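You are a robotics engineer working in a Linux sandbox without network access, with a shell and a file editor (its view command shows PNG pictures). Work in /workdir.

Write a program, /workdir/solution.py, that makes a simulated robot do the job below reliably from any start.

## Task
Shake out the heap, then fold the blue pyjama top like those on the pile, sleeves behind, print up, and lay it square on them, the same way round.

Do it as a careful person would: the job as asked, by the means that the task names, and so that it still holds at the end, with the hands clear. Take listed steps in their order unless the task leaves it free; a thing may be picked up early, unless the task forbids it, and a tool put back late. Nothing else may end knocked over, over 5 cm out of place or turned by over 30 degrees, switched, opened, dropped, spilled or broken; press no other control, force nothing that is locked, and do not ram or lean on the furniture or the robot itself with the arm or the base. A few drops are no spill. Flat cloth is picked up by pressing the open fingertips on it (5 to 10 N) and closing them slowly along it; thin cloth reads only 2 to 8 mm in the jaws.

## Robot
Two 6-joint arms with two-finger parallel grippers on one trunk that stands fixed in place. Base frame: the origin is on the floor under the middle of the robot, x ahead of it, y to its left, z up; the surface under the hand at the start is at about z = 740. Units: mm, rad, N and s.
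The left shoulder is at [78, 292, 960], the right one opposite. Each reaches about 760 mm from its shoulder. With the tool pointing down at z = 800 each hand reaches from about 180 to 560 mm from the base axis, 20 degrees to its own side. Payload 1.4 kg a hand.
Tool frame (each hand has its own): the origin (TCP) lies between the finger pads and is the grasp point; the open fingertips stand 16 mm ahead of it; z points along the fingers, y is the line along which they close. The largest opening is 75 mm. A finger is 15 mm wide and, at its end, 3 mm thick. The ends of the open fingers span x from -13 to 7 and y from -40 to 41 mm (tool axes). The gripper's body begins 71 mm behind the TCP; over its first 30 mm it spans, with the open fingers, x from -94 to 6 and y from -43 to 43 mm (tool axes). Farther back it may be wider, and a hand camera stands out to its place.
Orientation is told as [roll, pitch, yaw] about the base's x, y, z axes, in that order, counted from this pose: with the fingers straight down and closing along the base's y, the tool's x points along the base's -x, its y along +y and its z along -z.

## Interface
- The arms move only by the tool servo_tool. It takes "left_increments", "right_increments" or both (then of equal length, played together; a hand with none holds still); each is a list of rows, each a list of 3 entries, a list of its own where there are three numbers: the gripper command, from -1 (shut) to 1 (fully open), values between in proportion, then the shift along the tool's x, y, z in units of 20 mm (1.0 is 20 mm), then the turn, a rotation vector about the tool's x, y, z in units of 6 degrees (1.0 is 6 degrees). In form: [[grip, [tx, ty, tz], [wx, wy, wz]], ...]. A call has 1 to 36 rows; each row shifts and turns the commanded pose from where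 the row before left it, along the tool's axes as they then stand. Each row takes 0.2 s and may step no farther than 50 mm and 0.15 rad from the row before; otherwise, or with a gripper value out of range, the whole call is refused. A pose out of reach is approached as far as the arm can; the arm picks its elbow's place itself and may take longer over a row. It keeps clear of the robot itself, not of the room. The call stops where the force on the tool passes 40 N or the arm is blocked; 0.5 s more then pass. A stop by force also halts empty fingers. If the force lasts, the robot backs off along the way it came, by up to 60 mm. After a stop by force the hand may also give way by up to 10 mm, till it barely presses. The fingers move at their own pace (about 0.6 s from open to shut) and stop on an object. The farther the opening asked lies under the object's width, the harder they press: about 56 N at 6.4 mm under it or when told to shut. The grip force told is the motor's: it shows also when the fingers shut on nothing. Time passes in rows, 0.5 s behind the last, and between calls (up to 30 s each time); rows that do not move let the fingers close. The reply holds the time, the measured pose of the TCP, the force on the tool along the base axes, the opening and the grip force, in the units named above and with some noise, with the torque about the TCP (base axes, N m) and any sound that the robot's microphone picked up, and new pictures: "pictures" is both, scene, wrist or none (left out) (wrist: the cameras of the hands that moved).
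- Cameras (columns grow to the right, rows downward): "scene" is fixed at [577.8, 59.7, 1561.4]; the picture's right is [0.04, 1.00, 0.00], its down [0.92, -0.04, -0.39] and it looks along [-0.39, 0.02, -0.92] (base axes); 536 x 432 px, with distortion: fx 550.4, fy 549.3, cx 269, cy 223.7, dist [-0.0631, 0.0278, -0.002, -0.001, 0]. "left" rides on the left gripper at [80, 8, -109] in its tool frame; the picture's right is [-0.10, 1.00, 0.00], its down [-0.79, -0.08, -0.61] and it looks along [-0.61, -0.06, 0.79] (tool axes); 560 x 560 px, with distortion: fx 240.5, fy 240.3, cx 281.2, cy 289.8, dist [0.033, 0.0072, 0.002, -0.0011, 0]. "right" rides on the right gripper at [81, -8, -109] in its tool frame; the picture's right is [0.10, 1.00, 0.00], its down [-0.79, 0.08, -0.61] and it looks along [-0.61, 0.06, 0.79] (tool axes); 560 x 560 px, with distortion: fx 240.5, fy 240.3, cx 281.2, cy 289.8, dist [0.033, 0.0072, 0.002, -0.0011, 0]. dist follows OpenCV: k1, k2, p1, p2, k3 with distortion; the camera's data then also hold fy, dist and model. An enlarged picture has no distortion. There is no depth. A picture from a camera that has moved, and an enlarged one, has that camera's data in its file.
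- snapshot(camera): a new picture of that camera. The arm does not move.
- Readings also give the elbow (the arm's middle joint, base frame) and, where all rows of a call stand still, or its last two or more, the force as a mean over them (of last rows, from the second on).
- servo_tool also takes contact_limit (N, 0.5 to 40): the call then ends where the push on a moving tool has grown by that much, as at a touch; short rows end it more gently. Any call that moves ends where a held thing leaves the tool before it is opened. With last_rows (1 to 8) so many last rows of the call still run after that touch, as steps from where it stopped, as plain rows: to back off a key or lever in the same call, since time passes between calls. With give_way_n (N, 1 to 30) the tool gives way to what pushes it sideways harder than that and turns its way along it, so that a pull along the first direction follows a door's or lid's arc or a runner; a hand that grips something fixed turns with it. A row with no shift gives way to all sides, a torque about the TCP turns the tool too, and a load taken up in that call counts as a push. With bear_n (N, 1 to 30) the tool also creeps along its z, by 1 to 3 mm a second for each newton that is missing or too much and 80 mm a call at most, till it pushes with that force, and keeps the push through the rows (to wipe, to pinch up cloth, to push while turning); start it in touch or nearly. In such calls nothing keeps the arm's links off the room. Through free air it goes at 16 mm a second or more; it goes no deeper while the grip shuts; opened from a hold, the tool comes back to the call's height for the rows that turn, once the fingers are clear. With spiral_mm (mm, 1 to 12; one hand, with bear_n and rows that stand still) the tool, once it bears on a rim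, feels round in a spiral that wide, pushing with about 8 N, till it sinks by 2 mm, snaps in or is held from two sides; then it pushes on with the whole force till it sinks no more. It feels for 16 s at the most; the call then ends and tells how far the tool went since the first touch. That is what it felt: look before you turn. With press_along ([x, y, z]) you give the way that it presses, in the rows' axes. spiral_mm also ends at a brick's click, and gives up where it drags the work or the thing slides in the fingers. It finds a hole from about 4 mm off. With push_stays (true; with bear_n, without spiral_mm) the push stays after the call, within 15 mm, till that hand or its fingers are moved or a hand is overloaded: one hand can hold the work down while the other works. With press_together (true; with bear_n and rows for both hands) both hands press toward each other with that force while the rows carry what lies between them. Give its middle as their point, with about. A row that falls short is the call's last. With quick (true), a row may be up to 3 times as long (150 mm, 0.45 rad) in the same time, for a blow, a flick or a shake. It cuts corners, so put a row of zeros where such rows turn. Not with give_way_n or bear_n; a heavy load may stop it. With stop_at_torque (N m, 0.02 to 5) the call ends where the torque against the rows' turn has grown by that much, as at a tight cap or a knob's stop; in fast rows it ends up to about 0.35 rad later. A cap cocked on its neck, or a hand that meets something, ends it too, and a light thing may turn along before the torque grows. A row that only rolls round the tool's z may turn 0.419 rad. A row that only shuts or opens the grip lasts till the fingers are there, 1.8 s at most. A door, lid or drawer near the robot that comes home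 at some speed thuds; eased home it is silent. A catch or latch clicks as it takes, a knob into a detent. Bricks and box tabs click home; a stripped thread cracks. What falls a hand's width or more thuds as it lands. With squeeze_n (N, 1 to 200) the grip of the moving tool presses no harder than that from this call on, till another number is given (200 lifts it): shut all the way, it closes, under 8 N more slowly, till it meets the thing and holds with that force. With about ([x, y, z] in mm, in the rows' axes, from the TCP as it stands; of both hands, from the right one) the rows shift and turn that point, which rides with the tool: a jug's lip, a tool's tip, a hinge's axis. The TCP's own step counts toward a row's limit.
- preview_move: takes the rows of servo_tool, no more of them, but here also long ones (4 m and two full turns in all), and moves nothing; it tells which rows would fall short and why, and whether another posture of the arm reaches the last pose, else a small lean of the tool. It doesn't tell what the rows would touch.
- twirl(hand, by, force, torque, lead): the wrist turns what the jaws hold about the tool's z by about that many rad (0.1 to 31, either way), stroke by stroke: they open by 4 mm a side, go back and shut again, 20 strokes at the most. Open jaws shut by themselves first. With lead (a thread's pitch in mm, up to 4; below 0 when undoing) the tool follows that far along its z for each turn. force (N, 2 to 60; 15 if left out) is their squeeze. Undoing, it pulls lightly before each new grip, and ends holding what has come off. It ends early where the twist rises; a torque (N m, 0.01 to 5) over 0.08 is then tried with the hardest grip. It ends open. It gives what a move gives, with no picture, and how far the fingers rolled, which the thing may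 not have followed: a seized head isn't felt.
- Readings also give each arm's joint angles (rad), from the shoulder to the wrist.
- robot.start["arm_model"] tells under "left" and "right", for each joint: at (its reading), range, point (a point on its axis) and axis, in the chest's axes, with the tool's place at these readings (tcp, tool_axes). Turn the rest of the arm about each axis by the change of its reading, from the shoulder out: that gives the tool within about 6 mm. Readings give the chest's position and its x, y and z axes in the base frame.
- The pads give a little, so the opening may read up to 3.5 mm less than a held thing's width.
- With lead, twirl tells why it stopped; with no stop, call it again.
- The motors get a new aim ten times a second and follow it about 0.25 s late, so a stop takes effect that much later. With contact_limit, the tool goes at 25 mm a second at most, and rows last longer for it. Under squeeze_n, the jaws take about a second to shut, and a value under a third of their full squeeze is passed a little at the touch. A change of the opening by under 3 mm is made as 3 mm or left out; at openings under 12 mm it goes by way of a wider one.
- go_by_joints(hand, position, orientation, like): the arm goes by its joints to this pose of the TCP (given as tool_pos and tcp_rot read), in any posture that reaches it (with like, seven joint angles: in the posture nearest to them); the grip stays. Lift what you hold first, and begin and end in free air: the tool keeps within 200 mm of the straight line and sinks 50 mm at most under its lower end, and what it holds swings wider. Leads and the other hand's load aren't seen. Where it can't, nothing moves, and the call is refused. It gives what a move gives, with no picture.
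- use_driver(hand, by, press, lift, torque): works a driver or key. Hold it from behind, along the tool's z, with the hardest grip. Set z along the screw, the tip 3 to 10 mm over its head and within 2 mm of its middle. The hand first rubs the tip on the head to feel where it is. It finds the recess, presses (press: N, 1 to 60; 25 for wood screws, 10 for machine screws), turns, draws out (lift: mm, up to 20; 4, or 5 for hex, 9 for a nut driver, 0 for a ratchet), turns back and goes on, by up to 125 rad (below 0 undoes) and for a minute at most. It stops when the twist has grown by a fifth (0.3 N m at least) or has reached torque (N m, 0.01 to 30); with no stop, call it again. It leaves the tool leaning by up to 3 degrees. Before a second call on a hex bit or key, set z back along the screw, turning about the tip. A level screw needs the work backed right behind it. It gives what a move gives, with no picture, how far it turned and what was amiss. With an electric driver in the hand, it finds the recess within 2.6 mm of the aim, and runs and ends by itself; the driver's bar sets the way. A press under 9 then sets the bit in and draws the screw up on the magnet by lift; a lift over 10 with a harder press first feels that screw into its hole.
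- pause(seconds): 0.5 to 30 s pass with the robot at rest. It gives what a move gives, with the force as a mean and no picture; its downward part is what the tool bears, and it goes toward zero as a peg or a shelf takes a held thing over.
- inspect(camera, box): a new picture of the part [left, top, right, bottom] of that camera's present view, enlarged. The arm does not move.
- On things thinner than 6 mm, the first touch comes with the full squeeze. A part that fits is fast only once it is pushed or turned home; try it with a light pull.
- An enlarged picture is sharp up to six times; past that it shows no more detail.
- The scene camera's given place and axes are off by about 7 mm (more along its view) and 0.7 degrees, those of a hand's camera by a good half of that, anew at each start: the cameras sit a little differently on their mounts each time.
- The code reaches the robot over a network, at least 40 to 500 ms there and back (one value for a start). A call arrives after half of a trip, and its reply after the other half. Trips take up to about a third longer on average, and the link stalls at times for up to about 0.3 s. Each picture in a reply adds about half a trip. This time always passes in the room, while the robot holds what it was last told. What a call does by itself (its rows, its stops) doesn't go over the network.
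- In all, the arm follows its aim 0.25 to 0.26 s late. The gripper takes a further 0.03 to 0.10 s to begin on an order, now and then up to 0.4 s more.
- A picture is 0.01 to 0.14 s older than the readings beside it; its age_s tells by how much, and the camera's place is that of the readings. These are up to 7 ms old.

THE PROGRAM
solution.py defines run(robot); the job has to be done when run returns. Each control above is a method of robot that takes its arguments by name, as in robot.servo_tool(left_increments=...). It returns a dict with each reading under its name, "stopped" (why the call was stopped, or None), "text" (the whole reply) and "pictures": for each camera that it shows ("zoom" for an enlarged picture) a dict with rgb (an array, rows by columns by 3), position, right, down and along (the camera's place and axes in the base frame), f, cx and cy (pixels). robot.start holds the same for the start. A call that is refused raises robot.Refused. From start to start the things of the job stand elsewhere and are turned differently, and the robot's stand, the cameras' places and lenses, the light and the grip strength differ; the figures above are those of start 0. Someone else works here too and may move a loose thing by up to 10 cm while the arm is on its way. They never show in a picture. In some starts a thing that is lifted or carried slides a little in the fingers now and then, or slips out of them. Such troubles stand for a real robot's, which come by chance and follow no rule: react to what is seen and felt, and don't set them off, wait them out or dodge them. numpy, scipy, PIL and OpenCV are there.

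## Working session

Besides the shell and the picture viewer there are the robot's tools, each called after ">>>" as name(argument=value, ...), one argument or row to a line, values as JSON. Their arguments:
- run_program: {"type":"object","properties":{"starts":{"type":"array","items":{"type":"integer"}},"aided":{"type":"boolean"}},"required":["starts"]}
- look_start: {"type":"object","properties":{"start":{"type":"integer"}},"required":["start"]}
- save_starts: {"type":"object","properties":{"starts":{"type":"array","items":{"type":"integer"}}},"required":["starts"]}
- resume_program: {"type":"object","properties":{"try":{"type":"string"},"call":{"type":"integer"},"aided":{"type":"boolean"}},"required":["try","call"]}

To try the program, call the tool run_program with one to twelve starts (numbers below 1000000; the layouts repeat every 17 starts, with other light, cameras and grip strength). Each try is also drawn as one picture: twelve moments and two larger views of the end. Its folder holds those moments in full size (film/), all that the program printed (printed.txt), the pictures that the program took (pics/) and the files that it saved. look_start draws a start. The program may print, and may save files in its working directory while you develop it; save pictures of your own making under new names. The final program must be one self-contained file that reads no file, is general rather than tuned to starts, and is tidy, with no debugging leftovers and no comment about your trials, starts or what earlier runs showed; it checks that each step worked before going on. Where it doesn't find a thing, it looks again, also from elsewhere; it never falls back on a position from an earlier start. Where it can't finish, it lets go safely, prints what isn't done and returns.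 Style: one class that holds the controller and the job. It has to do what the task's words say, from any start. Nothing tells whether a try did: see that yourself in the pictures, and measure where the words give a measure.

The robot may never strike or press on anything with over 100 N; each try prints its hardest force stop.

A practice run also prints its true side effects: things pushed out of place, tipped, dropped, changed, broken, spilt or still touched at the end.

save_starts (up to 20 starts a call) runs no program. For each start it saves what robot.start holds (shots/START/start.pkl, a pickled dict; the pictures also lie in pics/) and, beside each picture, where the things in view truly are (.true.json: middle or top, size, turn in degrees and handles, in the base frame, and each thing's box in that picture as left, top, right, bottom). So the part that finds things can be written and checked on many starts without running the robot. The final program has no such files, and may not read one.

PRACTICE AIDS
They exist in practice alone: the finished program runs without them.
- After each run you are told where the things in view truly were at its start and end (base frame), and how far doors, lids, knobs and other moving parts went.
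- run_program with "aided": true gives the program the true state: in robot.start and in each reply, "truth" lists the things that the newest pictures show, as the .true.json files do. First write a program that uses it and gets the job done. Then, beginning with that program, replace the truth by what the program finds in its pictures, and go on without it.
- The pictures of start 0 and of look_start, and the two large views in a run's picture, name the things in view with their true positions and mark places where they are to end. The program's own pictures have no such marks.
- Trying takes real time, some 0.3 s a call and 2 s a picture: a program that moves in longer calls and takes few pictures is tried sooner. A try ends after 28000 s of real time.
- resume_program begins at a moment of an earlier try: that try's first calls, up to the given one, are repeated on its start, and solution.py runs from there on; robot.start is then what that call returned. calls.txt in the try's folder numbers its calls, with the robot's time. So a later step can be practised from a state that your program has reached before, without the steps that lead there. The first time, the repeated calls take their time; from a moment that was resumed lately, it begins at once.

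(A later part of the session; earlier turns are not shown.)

>>> run_program(
  starts=[0],
  aided=true,
)

```text
start 0: the program ran to its end; ended at 5 s after 5 calls; force stops 0; side effects: none; picture: runs/003_start0/film.png
truly, at the start (base frame, mm): blue pyjama top middle [461.0, 95.0, 771.0], its own corners (two of the hem, then the upper outer ends) [[383.0, 87.0, 741.0], [456.0, 97.0, 742.0], [514.0, -6.0, 741.0], [406.0, 169.0, 741.0]], the middle of its top edge [546.0, 72.0, 745.0], 20% lying open
truly, at the end (base frame, mm): blue pyjama top middle [461.0, 95.0, 771.0], its own corners (two of the hem, then the upper outer ends) [[383.0, 87.0, 741.0], [456.0, 97.0, 742.0], [514.0, -6.0, 741.0], [406.0, 169.0, 741.0]], the middle of its top edge [546.0, 72.0, 745.0], 20% lying open; folded orange pyjama top middle [519.0, -519.0, 771.0], turned -94.0 degrees; folded green pyjama top middle [518.0, -520.0, 750.0], turned -97.0 degrees
89.0, 229.0, 21.0], 'yaw': -94.0, 'tilt': 0, 'foot_top_z': [761.0, 782.0]}, {'name': 'folded green pyjama top', 'centre': [518.0, -520.0, 750.0], 'size': [189.0, 229.0, 21.0], 'yaw': -97.0, 'tilt': 0, 'foot_top_z': [738.0, 762.0]}]
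1.0414211750030518 1.44 times; it has an f, cx and cy of its own [{'name': 'blue pyjama top', 'centre': [461.0, 95.0, 771.0], 'corners': [[514.0, -23.0, 751.0], [562.0, 51.0, 742.0], [400.0, 189.0, 746.0], [359.0, 142.0, 744.0]], 'top_z': 849.0, 'own_corners': [[383.0, 87.0, 741.0], [456.0, 97.0, 742.0], [514.0, -6.0, 741.0], [406.0, 169.0, 741.0]], 'lies_open': 0.2, 'neck': [546.0, 72.0, 745.0]}, {'name': 'folded orange pyjama top', 'centre': [519.0, -519.0, 771.0], 'size': [189.0, 229.0, 21.0], 'yaw': -94.0, 'tilt': 0, 'foot_top_z': [761.0, 782.0]}, {'name': 'folded green pyjama top', 'centre': [518.0, -520.0, 750.0], 'size': [189.0, 229.0, 21.0], 'yaw': -97.0, 'tilt': 0, 'foot_top_z': [738.0, 762.0]}]
{'position': array([ 272.2, -257.6, 1119. ]), 'right': array([0.3905, 0.9192, 0.0513]), 'down': array([ 0.7967, -0.3654,  0.4815]), 'along': array([ 0.4614, -0.1472, -0.875 ]), 'f': 346.4, 'cx': 280.8, 'cy': 399.9, 'age_s': 0.108} (560, 560, 3)
0.7991621494293213
{'position': array([ 577.8,   59.7, 1561.4]), 'right': array([0.0399, 0.9992, 0.    ]), 'down': array([ 0.9188, -0.0367, -0.3931]), 'along': array([-0.3928,  0.0157, -0.9195]), 'f': 1540.0, 'cx': 236.3, 'cy': -158.2, 'age_s': 0.106} (434, 536, 3)
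{'stopped': None, 'text': 'right hand would fall short: row 1 (row 1: joint 4 at its end (1 is at the shoulder); short by 400.0 mm and 0.0 rad; no clear posture reaches the last pose from here)', 'right hand would fall short': 'row 1 (row 1: joint 4 at its end (1 is at the shoulder); short by 400.0 mm and 0.0 rad; no clear posture reaches the last pose from here)', 'truth': [{'name': 'blue pyjama top', 'centre': [461.0, 95.0, 771.0], 'corners': [[514.0, -23.0, 751.0], [562.0, 51.0, 742.0], [400.0, 189.0, 746.0], [359.0, 142.0, 744.0]], 'top_z': 849.0, 'own_corners': [[383.0, 87.0, 741.0], [456.0, 97.0, 742.0], [514.0, -6.0, 741.0], [406.0, 169.0, 741.0]], 'lies_open': 0.2, 'neck': [546.0, 72.0, 745.0]}, {'name': 'folded orange pyjama top', 'centre': [519.0, -519.0, 771.0], 'size': [189.0, 229.0, 21.0], 'yaw': -94.0, 'tilt': 0, 'foot_top_z': [761.0, 782.0]}, {'name': 'folded green pyjama top', 'centre': [518.0, -520.0, 750.0], 'size': [189.0, 229.0, 21.0], 'yaw': -97.0, 'tilt': 0, 'foot_top_z': [738.0, 762.0]}], 'pictures': {}}
```

```bash
cd /workdir; ls -R runs/003_start0; cat runs/003_start0/calls.txt; cut -c1-400 runs/003_start0/printed.txt
```

```text
runs/003_start0:
calls.txt
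film
film.png
pics
printed.txt
solution.py

runs/003_start0/film:
00_0s.png
01_0s.png
02_1s.png
03_1s.png
04_1s.png
05_1s.png
06_3s.png
07_3s.png
08_3s.png
09_3s.png
10_5s.png
11_5s.png

runs/003_start0/pics:
000_left.json
000_left.png
000_right.json
000_right.png
000_scene.json
000_scene.png
001_left.json
001_left.png
001_right.json
001_right.png
001_scene.json
001_scene.png
002_right.json
002_right.png
002_scene.json
002_scene.png
003_zoom.json
003_zoom.png
004_zoom.json
004_zoom.png
1 1.2 s servo_tool
2 3.5 s servo_tool
3 4.0 s inspect
4 4.4 s inspect
5 4.8 s preview_move
[{'name': 'blue pyjama top', 'centre': [461.0, 95.0, 771.0], 'corners': [[514.0, -23.0, 751.0], [562.0, 51.0, 742.0], [400.0, 189.0, 746.0], [359.0, 142.0, 744.0]], 'top_z': 849.0, 'own_corners': [[383.0, 87.0, 741.0], [456.0, 97.0, 742.0], [514.0, -6.0, 741.0], [406.0, 169.0, 741.0]], 'lies_open': 0.2, 'neck': [546.0, 72.0, 745.0]}]
go {'left': (array([ 300,  120, 1000]), [276.9, 184.6, 1027.4], [0.0, 0.028, -0.007], [-3.5, 1.2, -2.8]), 'right': (array([ 330, -330, 1050]), [290.3, -121.1, 997.3], [0.005, -0.019, -0.211], [2.6, 2.1, 1.0])} None t 1.2 real 2.6
t: 1.2
left_tool_pos: [276.9, 184.6, 1027.4]
left_tcp_rot: [0.0, 0.028, -0.007]
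left_ft_force: [-3.5, 1.2, -2.8]
left_moment: [0.04, -0.02, -0.04]
left_finger_gap: 75.0
left_gripper_force: 0.1
left_joint angles: [0.41, 0.087, 0.0, 1.55, 1.529, 1.56, 0.405]
left_elbow: [99.0, 283.0, 1223.0]
left hand out of reach, approached as far as the arm can: row 2 (row 2: joint 4 at its end (1 is at the shoulder); short by 10.0 mm and 0.052 rad)
right_tool_pos: [290.3, -121.1, 997.3]
right_tcp_rot: [0.005, -0.019, -0.211]
right_ft_force: [2.6, 2.1, 1.0]
right_moment: [-0.04, -0.07, 0.0]
right_finger_gap: 75.0
right_gripper_force: 0.1
right_joint angles: [0.56, 0.175, 0.0, 1.564, 1.386, 1.581, 0.771]
right_elbow: [115.9, -264.9, 1220.1]
left joints allow a turn about the tool's z of: [2.443, -1.571]
right joints allow a turn about the tool's z of: [1.222, -2.967]
chest position: [-0.1, 0.2, 960.1]
chest axes: [[1.0, 0.0, 0.0], [0.0, 1.0, 0.0], [0.0, 0.0, 1.0]]
[{'name': 'blue pyjama top', 'centre': [461.0, 95.0, 771.0], 'corners': [[514.0, -23.0, 751.0], [562.0, 51.0, 742.0], [400.0, 189.0, 746.0], [359.0, 142.0, 744.0]], 'top_z': 849.0, 'own_corners': [[383.0, 87.0, 741.0], [456.0, 97.0, 742.0], [514.0, -6.0, 741.0], [406.0, 169.0, 741.0]], 'lies_open': 0.2, 'neck': [546.0, 72.0, 745.0]}]
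go {'right': (array([ 400, -480, 1000]), [332.1, -275.9, 998.5], [0.035, 0.16, -0.494], [-6.8, 1.1, -3.9])} None t 3.5 real 2.9
t: 3.5
left_tool_pos: [277.2, 184.6, 1027.5]
left_tcp_rot: [0.0, 0.026, -0.005]
left_ft_force: [-0.3, 0.9, -0.4]
left_moment: [0.05, -0.01, 0.01]
left_finger_gap: 75.0
left_gripper_force: 0.1
left_joint angles: [0.41, 0.087, 0.0, 1.55, 1.529, 1.56, 0.405]
left_elbow: [99.0, 283.0, 1223.0]
right_tool_pos: [332.1, -275.9, 998.5]
right_tcp_rot: [0.035, 0.16, -0.494]
right_ft_force: [-6.8, 1.1, -3.9]
right_moment: [-0.06, -0.07, -0.02]
right_finger_gap: 75.0
right_gripper_force: 0.1
right_joint angles: [-0.042, 0.265, 0.0, 1.489, 1.517, 1.47, 0.447]
right_elbow: [148.8, -303.9, 1215.0]
right hand out of reach, approached as far as the arm can: row 5 (row 5: joint 4 at its end (1 is at the shoulder); short by 28.0 mm and 0.07 rad)
right joints allow a turn about the tool's z of: [1.571, -2.618]
chest position: [-0.1, 0.2, 960.1]
chest axes: [[1.0, 0.0, 0.0], [0.0, 1.0, 0.0], [0.0, 0.0, 1.0]]
[{'name': 'blue pyjama top', 'centre': [461.0, 95.0, 771.0], 'corners': [[514.0, -23.0, 751.0], [562.0, 51.0, 742.0], [400.0, 189.0, 746.0], [359.0, 142.0, 744.0]], 'top_z': 849.0, 'own_corners': [[383.0, 87.0, 741.0], [456.0, 97.0, 742.0], [514.0, -6.0, 741.0], [406.0, 169.0, 741.0]], 'lies_open': 0.2, 'neck': [546.0, 72.0, 745.0]}, {'name': 'folded orange pyjama top', 'centre': [519.0, -519.0, 7
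1.0414211750030518 1.44 times; it has an f, cx and cy of its own [{'name': 'blue pyjama top', 'centre': [461.0, 95.0, 771.0], 'corners': [[514.0, -23.0, 751.0], [562.0, 51.0, 742.0], [400.0, 189.0, 746.0], [359.0, 142.0, 744.0]], 'top_z': 849.0, 'own_corners': [[383.0, 87.0, 741.0], [456.0, 97.0, 742.0], [514.0, -6.0, 741.0], [406.0, 169.0, 741.0]], 'lies_open': 0.2, 'neck': [546.0, 72.0, 745.0]},
{'position': array([ 272.2, -257.6, 1119. ]), 'right': array([0.3905, 0.9192, 0.0513]), 'down': array([ 0.7967, -0.3654,  0.4815]), 'along': array([ 0.4614, -0.1472, -0.875 ]), 'f': 346.4, 'cx': 280.8, 'cy': 399.9, 'age_s': 0.108} (560, 560, 3)
0.7991621494293213
{'position': array([ 577.8,   59.7, 1561.4]), 'right': array([0.0399, 0.9992, 0.    ]), 'down': array([ 0.9188, -0.0367, -0.3931]), 'along': array([-0.3928,  0.0157, -0.9195]), 'f': 1540.0, 'cx': 236.3, 'cy': -158.2, 'age_s': 0.106} (434, 536, 3)
{'stopped': None, 'text': 'right hand would fall short: row 1 (row 1: joint 4 at its end (1 is at the shoulder); short by 400.0 mm and 0.0 rad; no clear posture reaches the last pose from here)', 'right hand would fall short': 'row 1 (row 1: joint 4 at its end (1 is at the shoulder); short by 400.0 mm and 0.0 rad; no clear posture reaches the last pose from here)', 'truth': [{'name': 'blue pyjama 
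```

View /workdir/runs/003_start0/film.png

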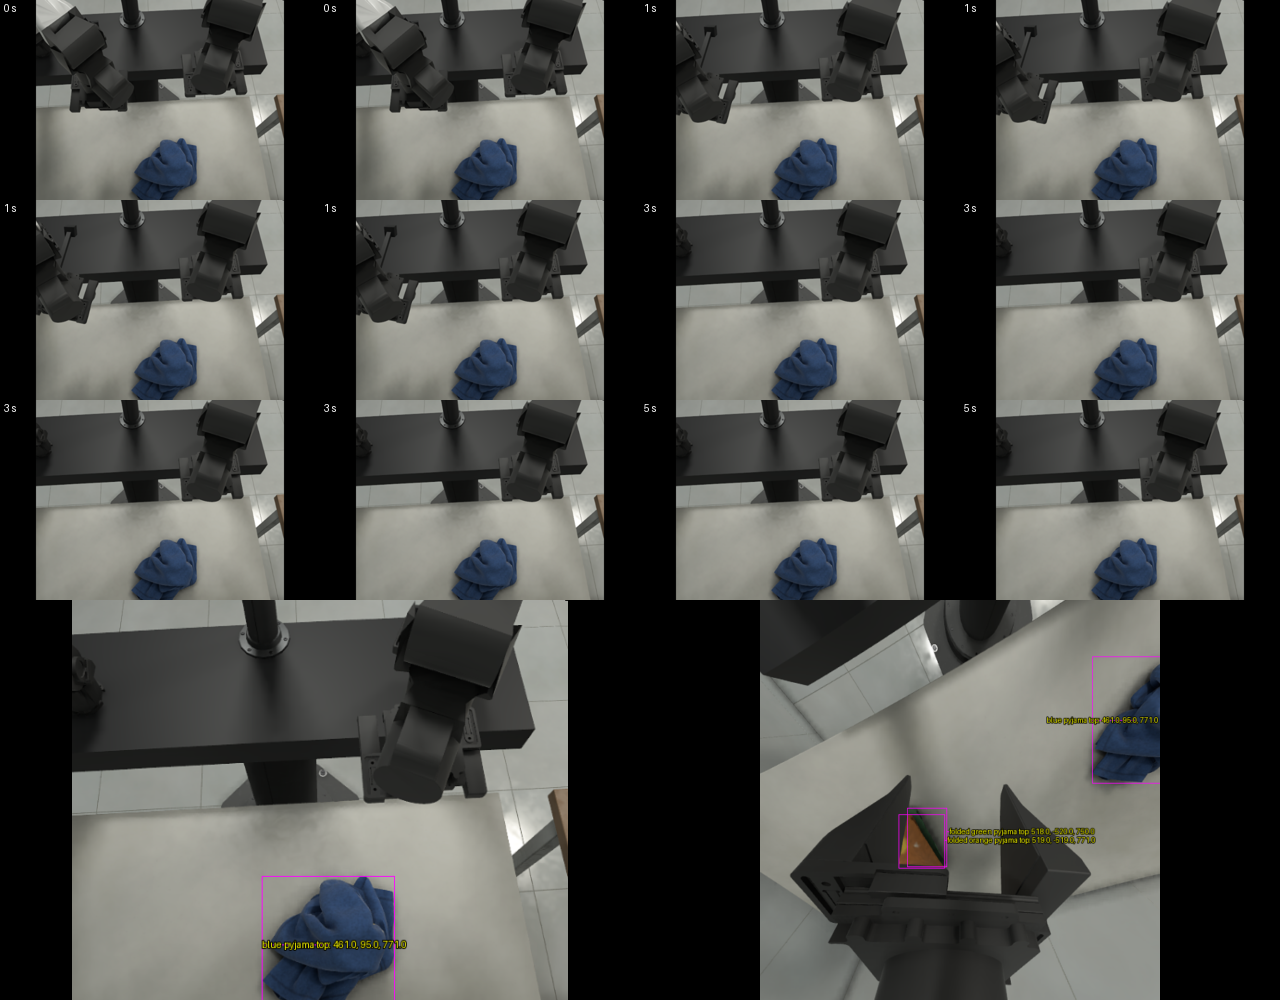

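```bash
cd /workdir; cat > dev/kin.py <<'E'
import numpy as np, pickle
from scipy.spatial.transform import Rotation as Rot
R0 = np.diag([-1.0, 1.0, -1.0])
def down(yaw=0.0, pitch=0.0, roll=0.0): return Rot.from_euler('xyz', np.radians([roll, pitch, yaw])).as_matrix() @ R0
def rod(a, t):
    K = np.array([[0,-a[2],a[1]],[a[2],0,-a[0]],[-a[1],a[0],0]])
    return np.eye(3) + np.sin(t)*K + (1-np.cos(t))*K@K
class Arm:
    def __init__(s, start, h):
        m = start['arm_model'][h]
        s.idx = [0,1,3,4,5,6]
        s.at = np.array(m['at'])[s.idx]; s.rng = np.array(m['range'])[s.idx]
        c = np.array(start['chest position'])
        s.pt = np.array(m['point'])[s.idx] + c; s.ax = np.array(m['axis'])[s.idx]
        s.ax /= np.linalg.norm(s.ax,axis=1)[:,None]
        s.tcp = np.array(m['tcp']) + c; s.R = np.array(m['tool_axes']).T
    def fk(s, q):
        R = np.eye(3); t = np.zeros(3); P=[]; A=[]
        for i in range(6):
            P.append(R@s.pt[i]+t); A.append(R@s.ax[i])
            Q = rod(s.ax[i], q[i]-s.at[i])
            t = t + R@(s.pt[i]-Q@s.pt[i]); R = R@Q
        return R@s.tcp+t, R@s.R, np.array(P), np.array(A)
    def ik(s, p, R, q=None):
        q = s.at.copy() if q is None else q.copy()
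        for _ in range(60):
            pp,RR,P,A = s.fk(q)
            e = np.r_[(p-pp)/300, Rot.from_matrix(R@RR.T).as_rotvec()]
            if np.linalg.norm(e)<1e-3: break
            J = np.vstack([np.cross(A,pp-P).T/300, A.T])
            d = J.T@np.linalg.solve(J@J.T+1e-3*np.eye(6), e)
            d *= min(1,0.5/np.abs(d).max())
            q = np.clip(q+d, s.rng[:,0], s.rng[:,1])
        return q, np.linalg.norm(e)
if __name__=='__main__':
    st = pickle.load(open('shots/0/start.pkl','rb'))
    for h in ('left','right'):
        a = Arm(st,h)
        p,R,P,A = a.fk(np.array([0,0,np.pi/2,np.pi/2,np.pi/2,0])); print(h,np.round(p,1),np.round(R,3),np.round(P,1),np.round(A,3),sep='\n')
    a = Arm(st,'left')
    print('tool pitch range (deg fwd) by radial distance / z')
    print('     '+' '.join('%9d'%r for r in range(100,800,50)))
    for z in [750,800,850,900,950,1000,1100,1200,1300,1400,1500]:
        row=[]
        for r in range(100,800,50):
            ok=[pt for pt in range(-40,121,5) if a.ik(np.array([60+r,300,z]),down(0,-pt),np.array([0,0.3,1.5,0.5,1.57,0]))[1]<2e-3]
            row.append('%4d:%-4d'%(min(ok),max(ok)) if ok else '    -    ')
        print(z,' '.join(row))
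E
time python3 dev/kin.py
```

```text
left
[ 280.9  300.2 1043.9]
[[-1. -0.  0.]
 [-0.  1. -0.]
 [-0.  0. -1.]]
[[  59.9  300.2  919.2]
 [  79.9  300.2  960.1]
 [  79.8  300.2 1224.1]
 [ 324.9  300.2 1284.1]
 [ 364.4  300.2 1210.2]
 [ 324.9  300.2 1174.8]]
[[ 0.  0. -1.]
 [-0.  1.  0.]
 [-0.  1.  0.]
 [-0.  1. -0.]
 [ 1.  0.  0.]
 [-0.  0.  1.]]
right
[ 280.9 -299.8 1043.7]
[[-1. -0. -0.]
 [-0.  1. -0.]
 [ 0. -0. -1.]]
[[  59.9 -299.8  919.2]
 [  79.9 -299.8  960.1]
 [  79.9 -299.7 1224.2]
 [ 324.9 -299.7 1284. ]
 [ 364.4 -299.8 1210.1]
 [ 325.  -299.8 1174.8]]
[[ 0.  0.  1.]
 [-0.  1.  0.]
 [-0.  1. -0.]
 [-0.  1. -0.]
 [-1. -0.  0.]
 [-0. -0. -1.]]
tool pitch range (deg fwd) by radial distance / z
           100       150       200       250       300       350       400       450       500       550       600       650       700       750
750  -40:10    -40:20    -40:30    -40:45    -40:55    -30:60    -20:65    -10:70      5:75     15:85     30:90     40:100    55:110    80:85  
800  -40:20    -40:30    -40:35    -40:45    -35:60    -25:65    -15:70     -5:75      5:80     20:85     30:95     40:100    55:120    75:100 
850  -40:35    -40:45    -40:45    -40:55    -30:65    -20:75    -10:75     -5:80     10:85     20:90     30:95     45:105    55:120    75:110 
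900  -40:40    -40:50    -40:60    -30:65    -25:70    -15:80     -5:85      0:85     10:90     25:95     35:100    45:105    60:120    75:115 
950  -35:50    -30:55    -25:70    -20:75    -15:80     -5:90      0:90     10:95     15:95     30:100    40:105    50:110    60:120    80:120 
1000    0:55    -10:65    -10:75     -5:85     -5:90      0:100    10:100    15:100    25:100    35:105    45:110    55:115    65:120    80:120 
1100   35:75     25:80     20:95     20:110    20:115    20:115    25:115    30:115    40:115    50:115    55:120    65:120    80:120    95:120 
1200   55:100    50:105    45:120    40:120    40:120    40:120    45:120    50:120    55:120    65:120    75:120    80:120    95:120      -    
1300   75:120    70:120    65:120    60:120    60:120    65:120    65:120    70:120    75:120    85:120    90:120   100:120      -         -    
1400   90:120    90:120    85:120    85:120    85:120    85:120    90:120    95:120   100:120   105:120   115:120      -         -         -    
1500  115:120   110:120   110:120   110:120   110:120   110:120   115:120   115:120      -         -         -         -         -         -    
real	1m19.928s
user	1m19.993s
sys	0m0.107s
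```

```bash
cd /workdir; cat > dev/base.py <<'E'
import numpy as np, cv2, time, pickle
from scipy.spatial.transform import Rotation as Rot

R0 = np.diag([-1.0, 1.0, -1.0])
HANDS = ('left', 'right')
def rpy2R(r): return Rot.from_euler('xyz', r).as_matrix() @ R0
def R2rpy(R): return Rot.from_matrix(R @ R0).as_euler('xyz')
def Rz(d):
    c, s = np.cos(np.radians(d)), np.sin(np.radians(d)); return np.array([[c, -s, 0], [s, c, 0], [0, 0, 1]])
def Ry(d):
    c, s = np.cos(np.radians(d)), np.sin(np.radians(d)); return np.array([[c, 0, s], [0, 1, 0], [-s, 0, c]])
def Rx(d):
    c, s = np.cos(np.radians(d)), np.sin(np.radians(d)); return np.array([[1, 0, 0], [0, c, -s], [0, s, c]])
def ori(head=0.0, tilt=0.0, spin=0.0):
    """fingers lean by tilt toward heading head; spin about the fingers (ccw from above)"""
    return Rz(head) @ Ry(-tilt) @ Rz(spin) @ R0
BASE = {'left': np.array([60., 300., 960.]), 'right': np.array([60., -300., 960.])}
LO = np.array([-2.58, -1.535, 0.035, -1.535, 0.035, -2.059]); HI = np.array([2.58, 2.059, 3.054, 1.535, 3.106, 2.059])
def ik(h, p, R):
    w = np.asarray(p, float) - R @ np.array([44., 0, 166.3]) - BASE[h]
    q0 = np.arctan2(w[1], w[0]); A = Rz(-np.degrees(q0)); z = A @ R[:, 2]; w = A @ w
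    lat = np.arcsin(np.clip(z[1], -1, 1)); pit = np.arctan2(z[0], -z[2])
    u = w[0] - 20 - 73.9 * np.sin(pit); v = w[2] + 73.9 * np.cos(pit)
    d = np.hypot(u, v); L1, L2 = 264., 252.24
    c = (L1 * L1 + d * d - L2 * L2) / (2 * L1 * d)
    if abs(c) > 1: return None
    a1 = np.arctan2(v, u) + np.arccos(c)
    a2 = np.arctan2(v - L1 * np.sin(a1), u - L1 * np.cos(a1)) - 0.24018
    q1 = np.pi / 2 - a1; q2 = -a2 - q1 + np.pi / 2
    q3 = np.pi / 2 + a2 - pit
    B = (Ry(-np.degrees(pit)) @ Rx(np.degrees(lat))).T @ A @ R @ R0
    return np.array([q0, q1, q2, q3, np.pi / 2 + lat, np.arctan2(B[1, 0], B[0, 0])])
def fk(h, q):
    pit = np.pi - q[1] - q[2] - q[3]; a1 = np.pi / 2 - q[1]; a2 = np.pi / 2 - q[1] - q[2] + 0.24018
    A = Rz(np.degrees(q[0]))
    w = np.array([20 + 264 * np.cos(a1) + 252.24 * np.cos(a2) + 73.9 * np.sin(pit), 0, 264 * np.sin(a1) + 252.24 * np.sin(a2) - 73.9 * np.cos(pit)])
    R = A @ Ry(-np.degrees(pit)) @ Rx(np.degrees(q[4] - np.pi / 2)) @ Rz(np.degrees(q[5])) @ R0
    return BASE[h] + A @ w + R @ np.array([44., 0, 166.3]), R
def margin(h, p, R):
    q = ik(h, p, R)
    return -9 if q is None else float(np.minimum(q - LO, HI - q).min())
def radial(h, r, az, z, tilt, spin=0):
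    return np.array([BASE[h][0] + r * np.cos(np.radians(az)), BASE[h][1] + r * np.sin(np.radians(az)), z]), ori(az, tilt, spin)

class Bot:
    def __init__(s, robot):
        s.r = robot; s.last = robot.start
        s.grip = {h: 1.0 if robot.start[h+'_finger_gap'] > 60 else -1.0 for h in HANDS}
    def pose(s, h):
        return np.array(s.last[h+'_tool_pos'], float), rpy2R(s.last[h+'_tcp_rot'])
    def rows(s, p, R, path):
        out = []
        for q, Q, g in path:
            out.append([float(g), (R.T @ (q - p) / 20).tolist(), (Rot.from_matrix(R.T @ Q).as_rotvec() / np.radians(6)).tolist()])
            p, R = q, Q
        return out
    def play(s, paths, **kw):
        args = {h+'_increments': s.rows(*s.pose(h), path) for h, path in paths.items()}
        t = time.time()
        s.last = s.r.servo_tool(**args, **kw)
        s.log(paths, t)
        return s.last
    def log(s, paths, t):
        L = s.last
        print('t %.1f real %.1f' % (L['t'], time.time() - t), L['stopped'] or '', [l for l in L['text'].split('\n') if l.split(':')[0] not in KNOWN and 'joints allow' not in l] or '')
        for h, path in paths.items():
            print('   ', h, 'cmd', np.round(path[-1][0]), 'err', np.round(s.pose(h)[0] - path[-1][0], 1), np.round(np.degrees(Rot.from_matrix(s.pose(h)[1] @ path[-1][1].T).as_rotvec()), 1), 'F', L[h+'_ft_force'], 'gap', L[h+'_finger_gap'])
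    def go(s, step=40, joints=False, hold=0, **kw):
        goals = {h: kw.pop(h) for h in HANDS if h in kw}
        n = 1
        while True:
            paths = {}; ok = True
            for h, (q, Q) in goals.items():
                p, R = s.pose(h); q = np.array(q, float)
                if joints:
                    a, b = ik(h, p, R), ik(h, q, Q)
                    path = [fk(h, a + (b - a) * k / n) + (s.grip[h],) for k in range(1, n + 1)]
                else:
                    rv = Rot.from_matrix(R.T @ Q).as_rotvec()
                    path = [(p + (q - p) * k / n, R @ Rot.from_rotvec(rv * k / n).as_matrix(), s.grip[h]) for k in range(1, n + 1)]
                paths[h] = path + [path[-1]] * hold
                m = 3 if kw.get('quick') else 1
                for g, t, w in s.rows(p, R, path):
                    if np.linalg.norm(t) * 20 > step or np.linalg.norm(w) * np.radians(6) > 0.14 * m: ok = False
            if ok: break
            n += 1
        while n + hold > 36:
            s.play({h: p[:30] for h, p in paths.items()}, **{k: v for k, v in kw.items() if k != 'pictures'}); paths = {h: p[30:] for h, p in paths.items()}; n -= 30
        return s.play(paths, **kw)
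    def truth(s):
        for t in s.last.get('truth', []): print('   T', {k: v for k, v in t.items() if k not in ('corners',)})
KNOWN = ['t', 'chest position', 'chest axes'] + [h + '_' + k for h in HANDS for k in ('tool_pos', 'tcp_rot', 'ft_force', 'moment', 'finger_gap', 'gripper_force', 'joint angles', 'elbow')]
E
python3 - <<'E'
import sys; sys.path.insert(0,'dev')
from base import *
for s in (0,1,7):
  st=pickle.load(open(f'shots/{s}/start.pkl','rb'))
  for h in HANDS:
    p,R=np.array(st[h+'_tool_pos']),rpy2R(st[h+'_tcp_rot'])
    q=ik(h,p,R); print(np.round(q,3),st[h+'_joint angles'], np.abs(fk(h,q)[0]-p).max(), np.abs(fk(h,q)[1]-R).max())
print(margin('left',*radial('left',200,0,1100,30)))
E
cat dev/base.py > solution.py; cat >> solution.py <<'E'

def run(robot):
    b = Bot(robot)
    b.go(right=radial('right', 220, -45, 1110, 32), left=radial('left', 220, 0, 1110, 32), joints=True, pictures='both'); b.truth()
    b.go(right=radial('right', 220, 10, 1110, 32), left=radial('left', 220, -50, 1110, 32), joints=True, pictures='both'); b.truth()
    b.go(right=radial('right', 220, -100, 1110, 32), left=radial('left', 220, 50, 1110, 32), joints=True, pictures='both'); b.truth()
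E
```

```text
[-0.399  0.045  1.565  1.523  1.567  0.394] [0.4, 0.044, 0.0, 1.566, 1.522, 1.567, 0.396] 0.0 1.4137996329210978e-16
[ 0.773  0.298  1.471  1.36   1.564 -0.77 ] [0.773, 0.298, 0.0, 1.47, 1.361, 1.578, 0.77] 1.1368683772161603e-13 1.1102230246251565e-16
[-0.919  0.603  1.016  1.509  1.561  0.912] [0.92, 0.606, 0.0, 1.014, 1.51, 1.562, 0.913] 8.526512829121202e-14 2.6020852139652106e-16
[ 0.002 -0.123  1.936  1.322  1.583  0.002] [0.002, -0.122, 0.0, 1.936, 1.323, 1.559, -0.002] 1.1368683772161603e-13 1.1102230246251565e-16
[-0.285  0.236  1.549  1.345  1.567  0.285] [0.284, 0.236, 0.0, 1.55, 1.344, 1.567, 0.284] 1.1368683772161603e-13 1.1622647289044608e-16
[ 0.746  0.248  1.537  1.348  1.563 -0.743] [0.745, 0.246, 0.0, 1.538, 1.349, 1.58, 0.742] 1.1368683772161603e-13 1.1102230246251565e-16
0.1724940294974442
```

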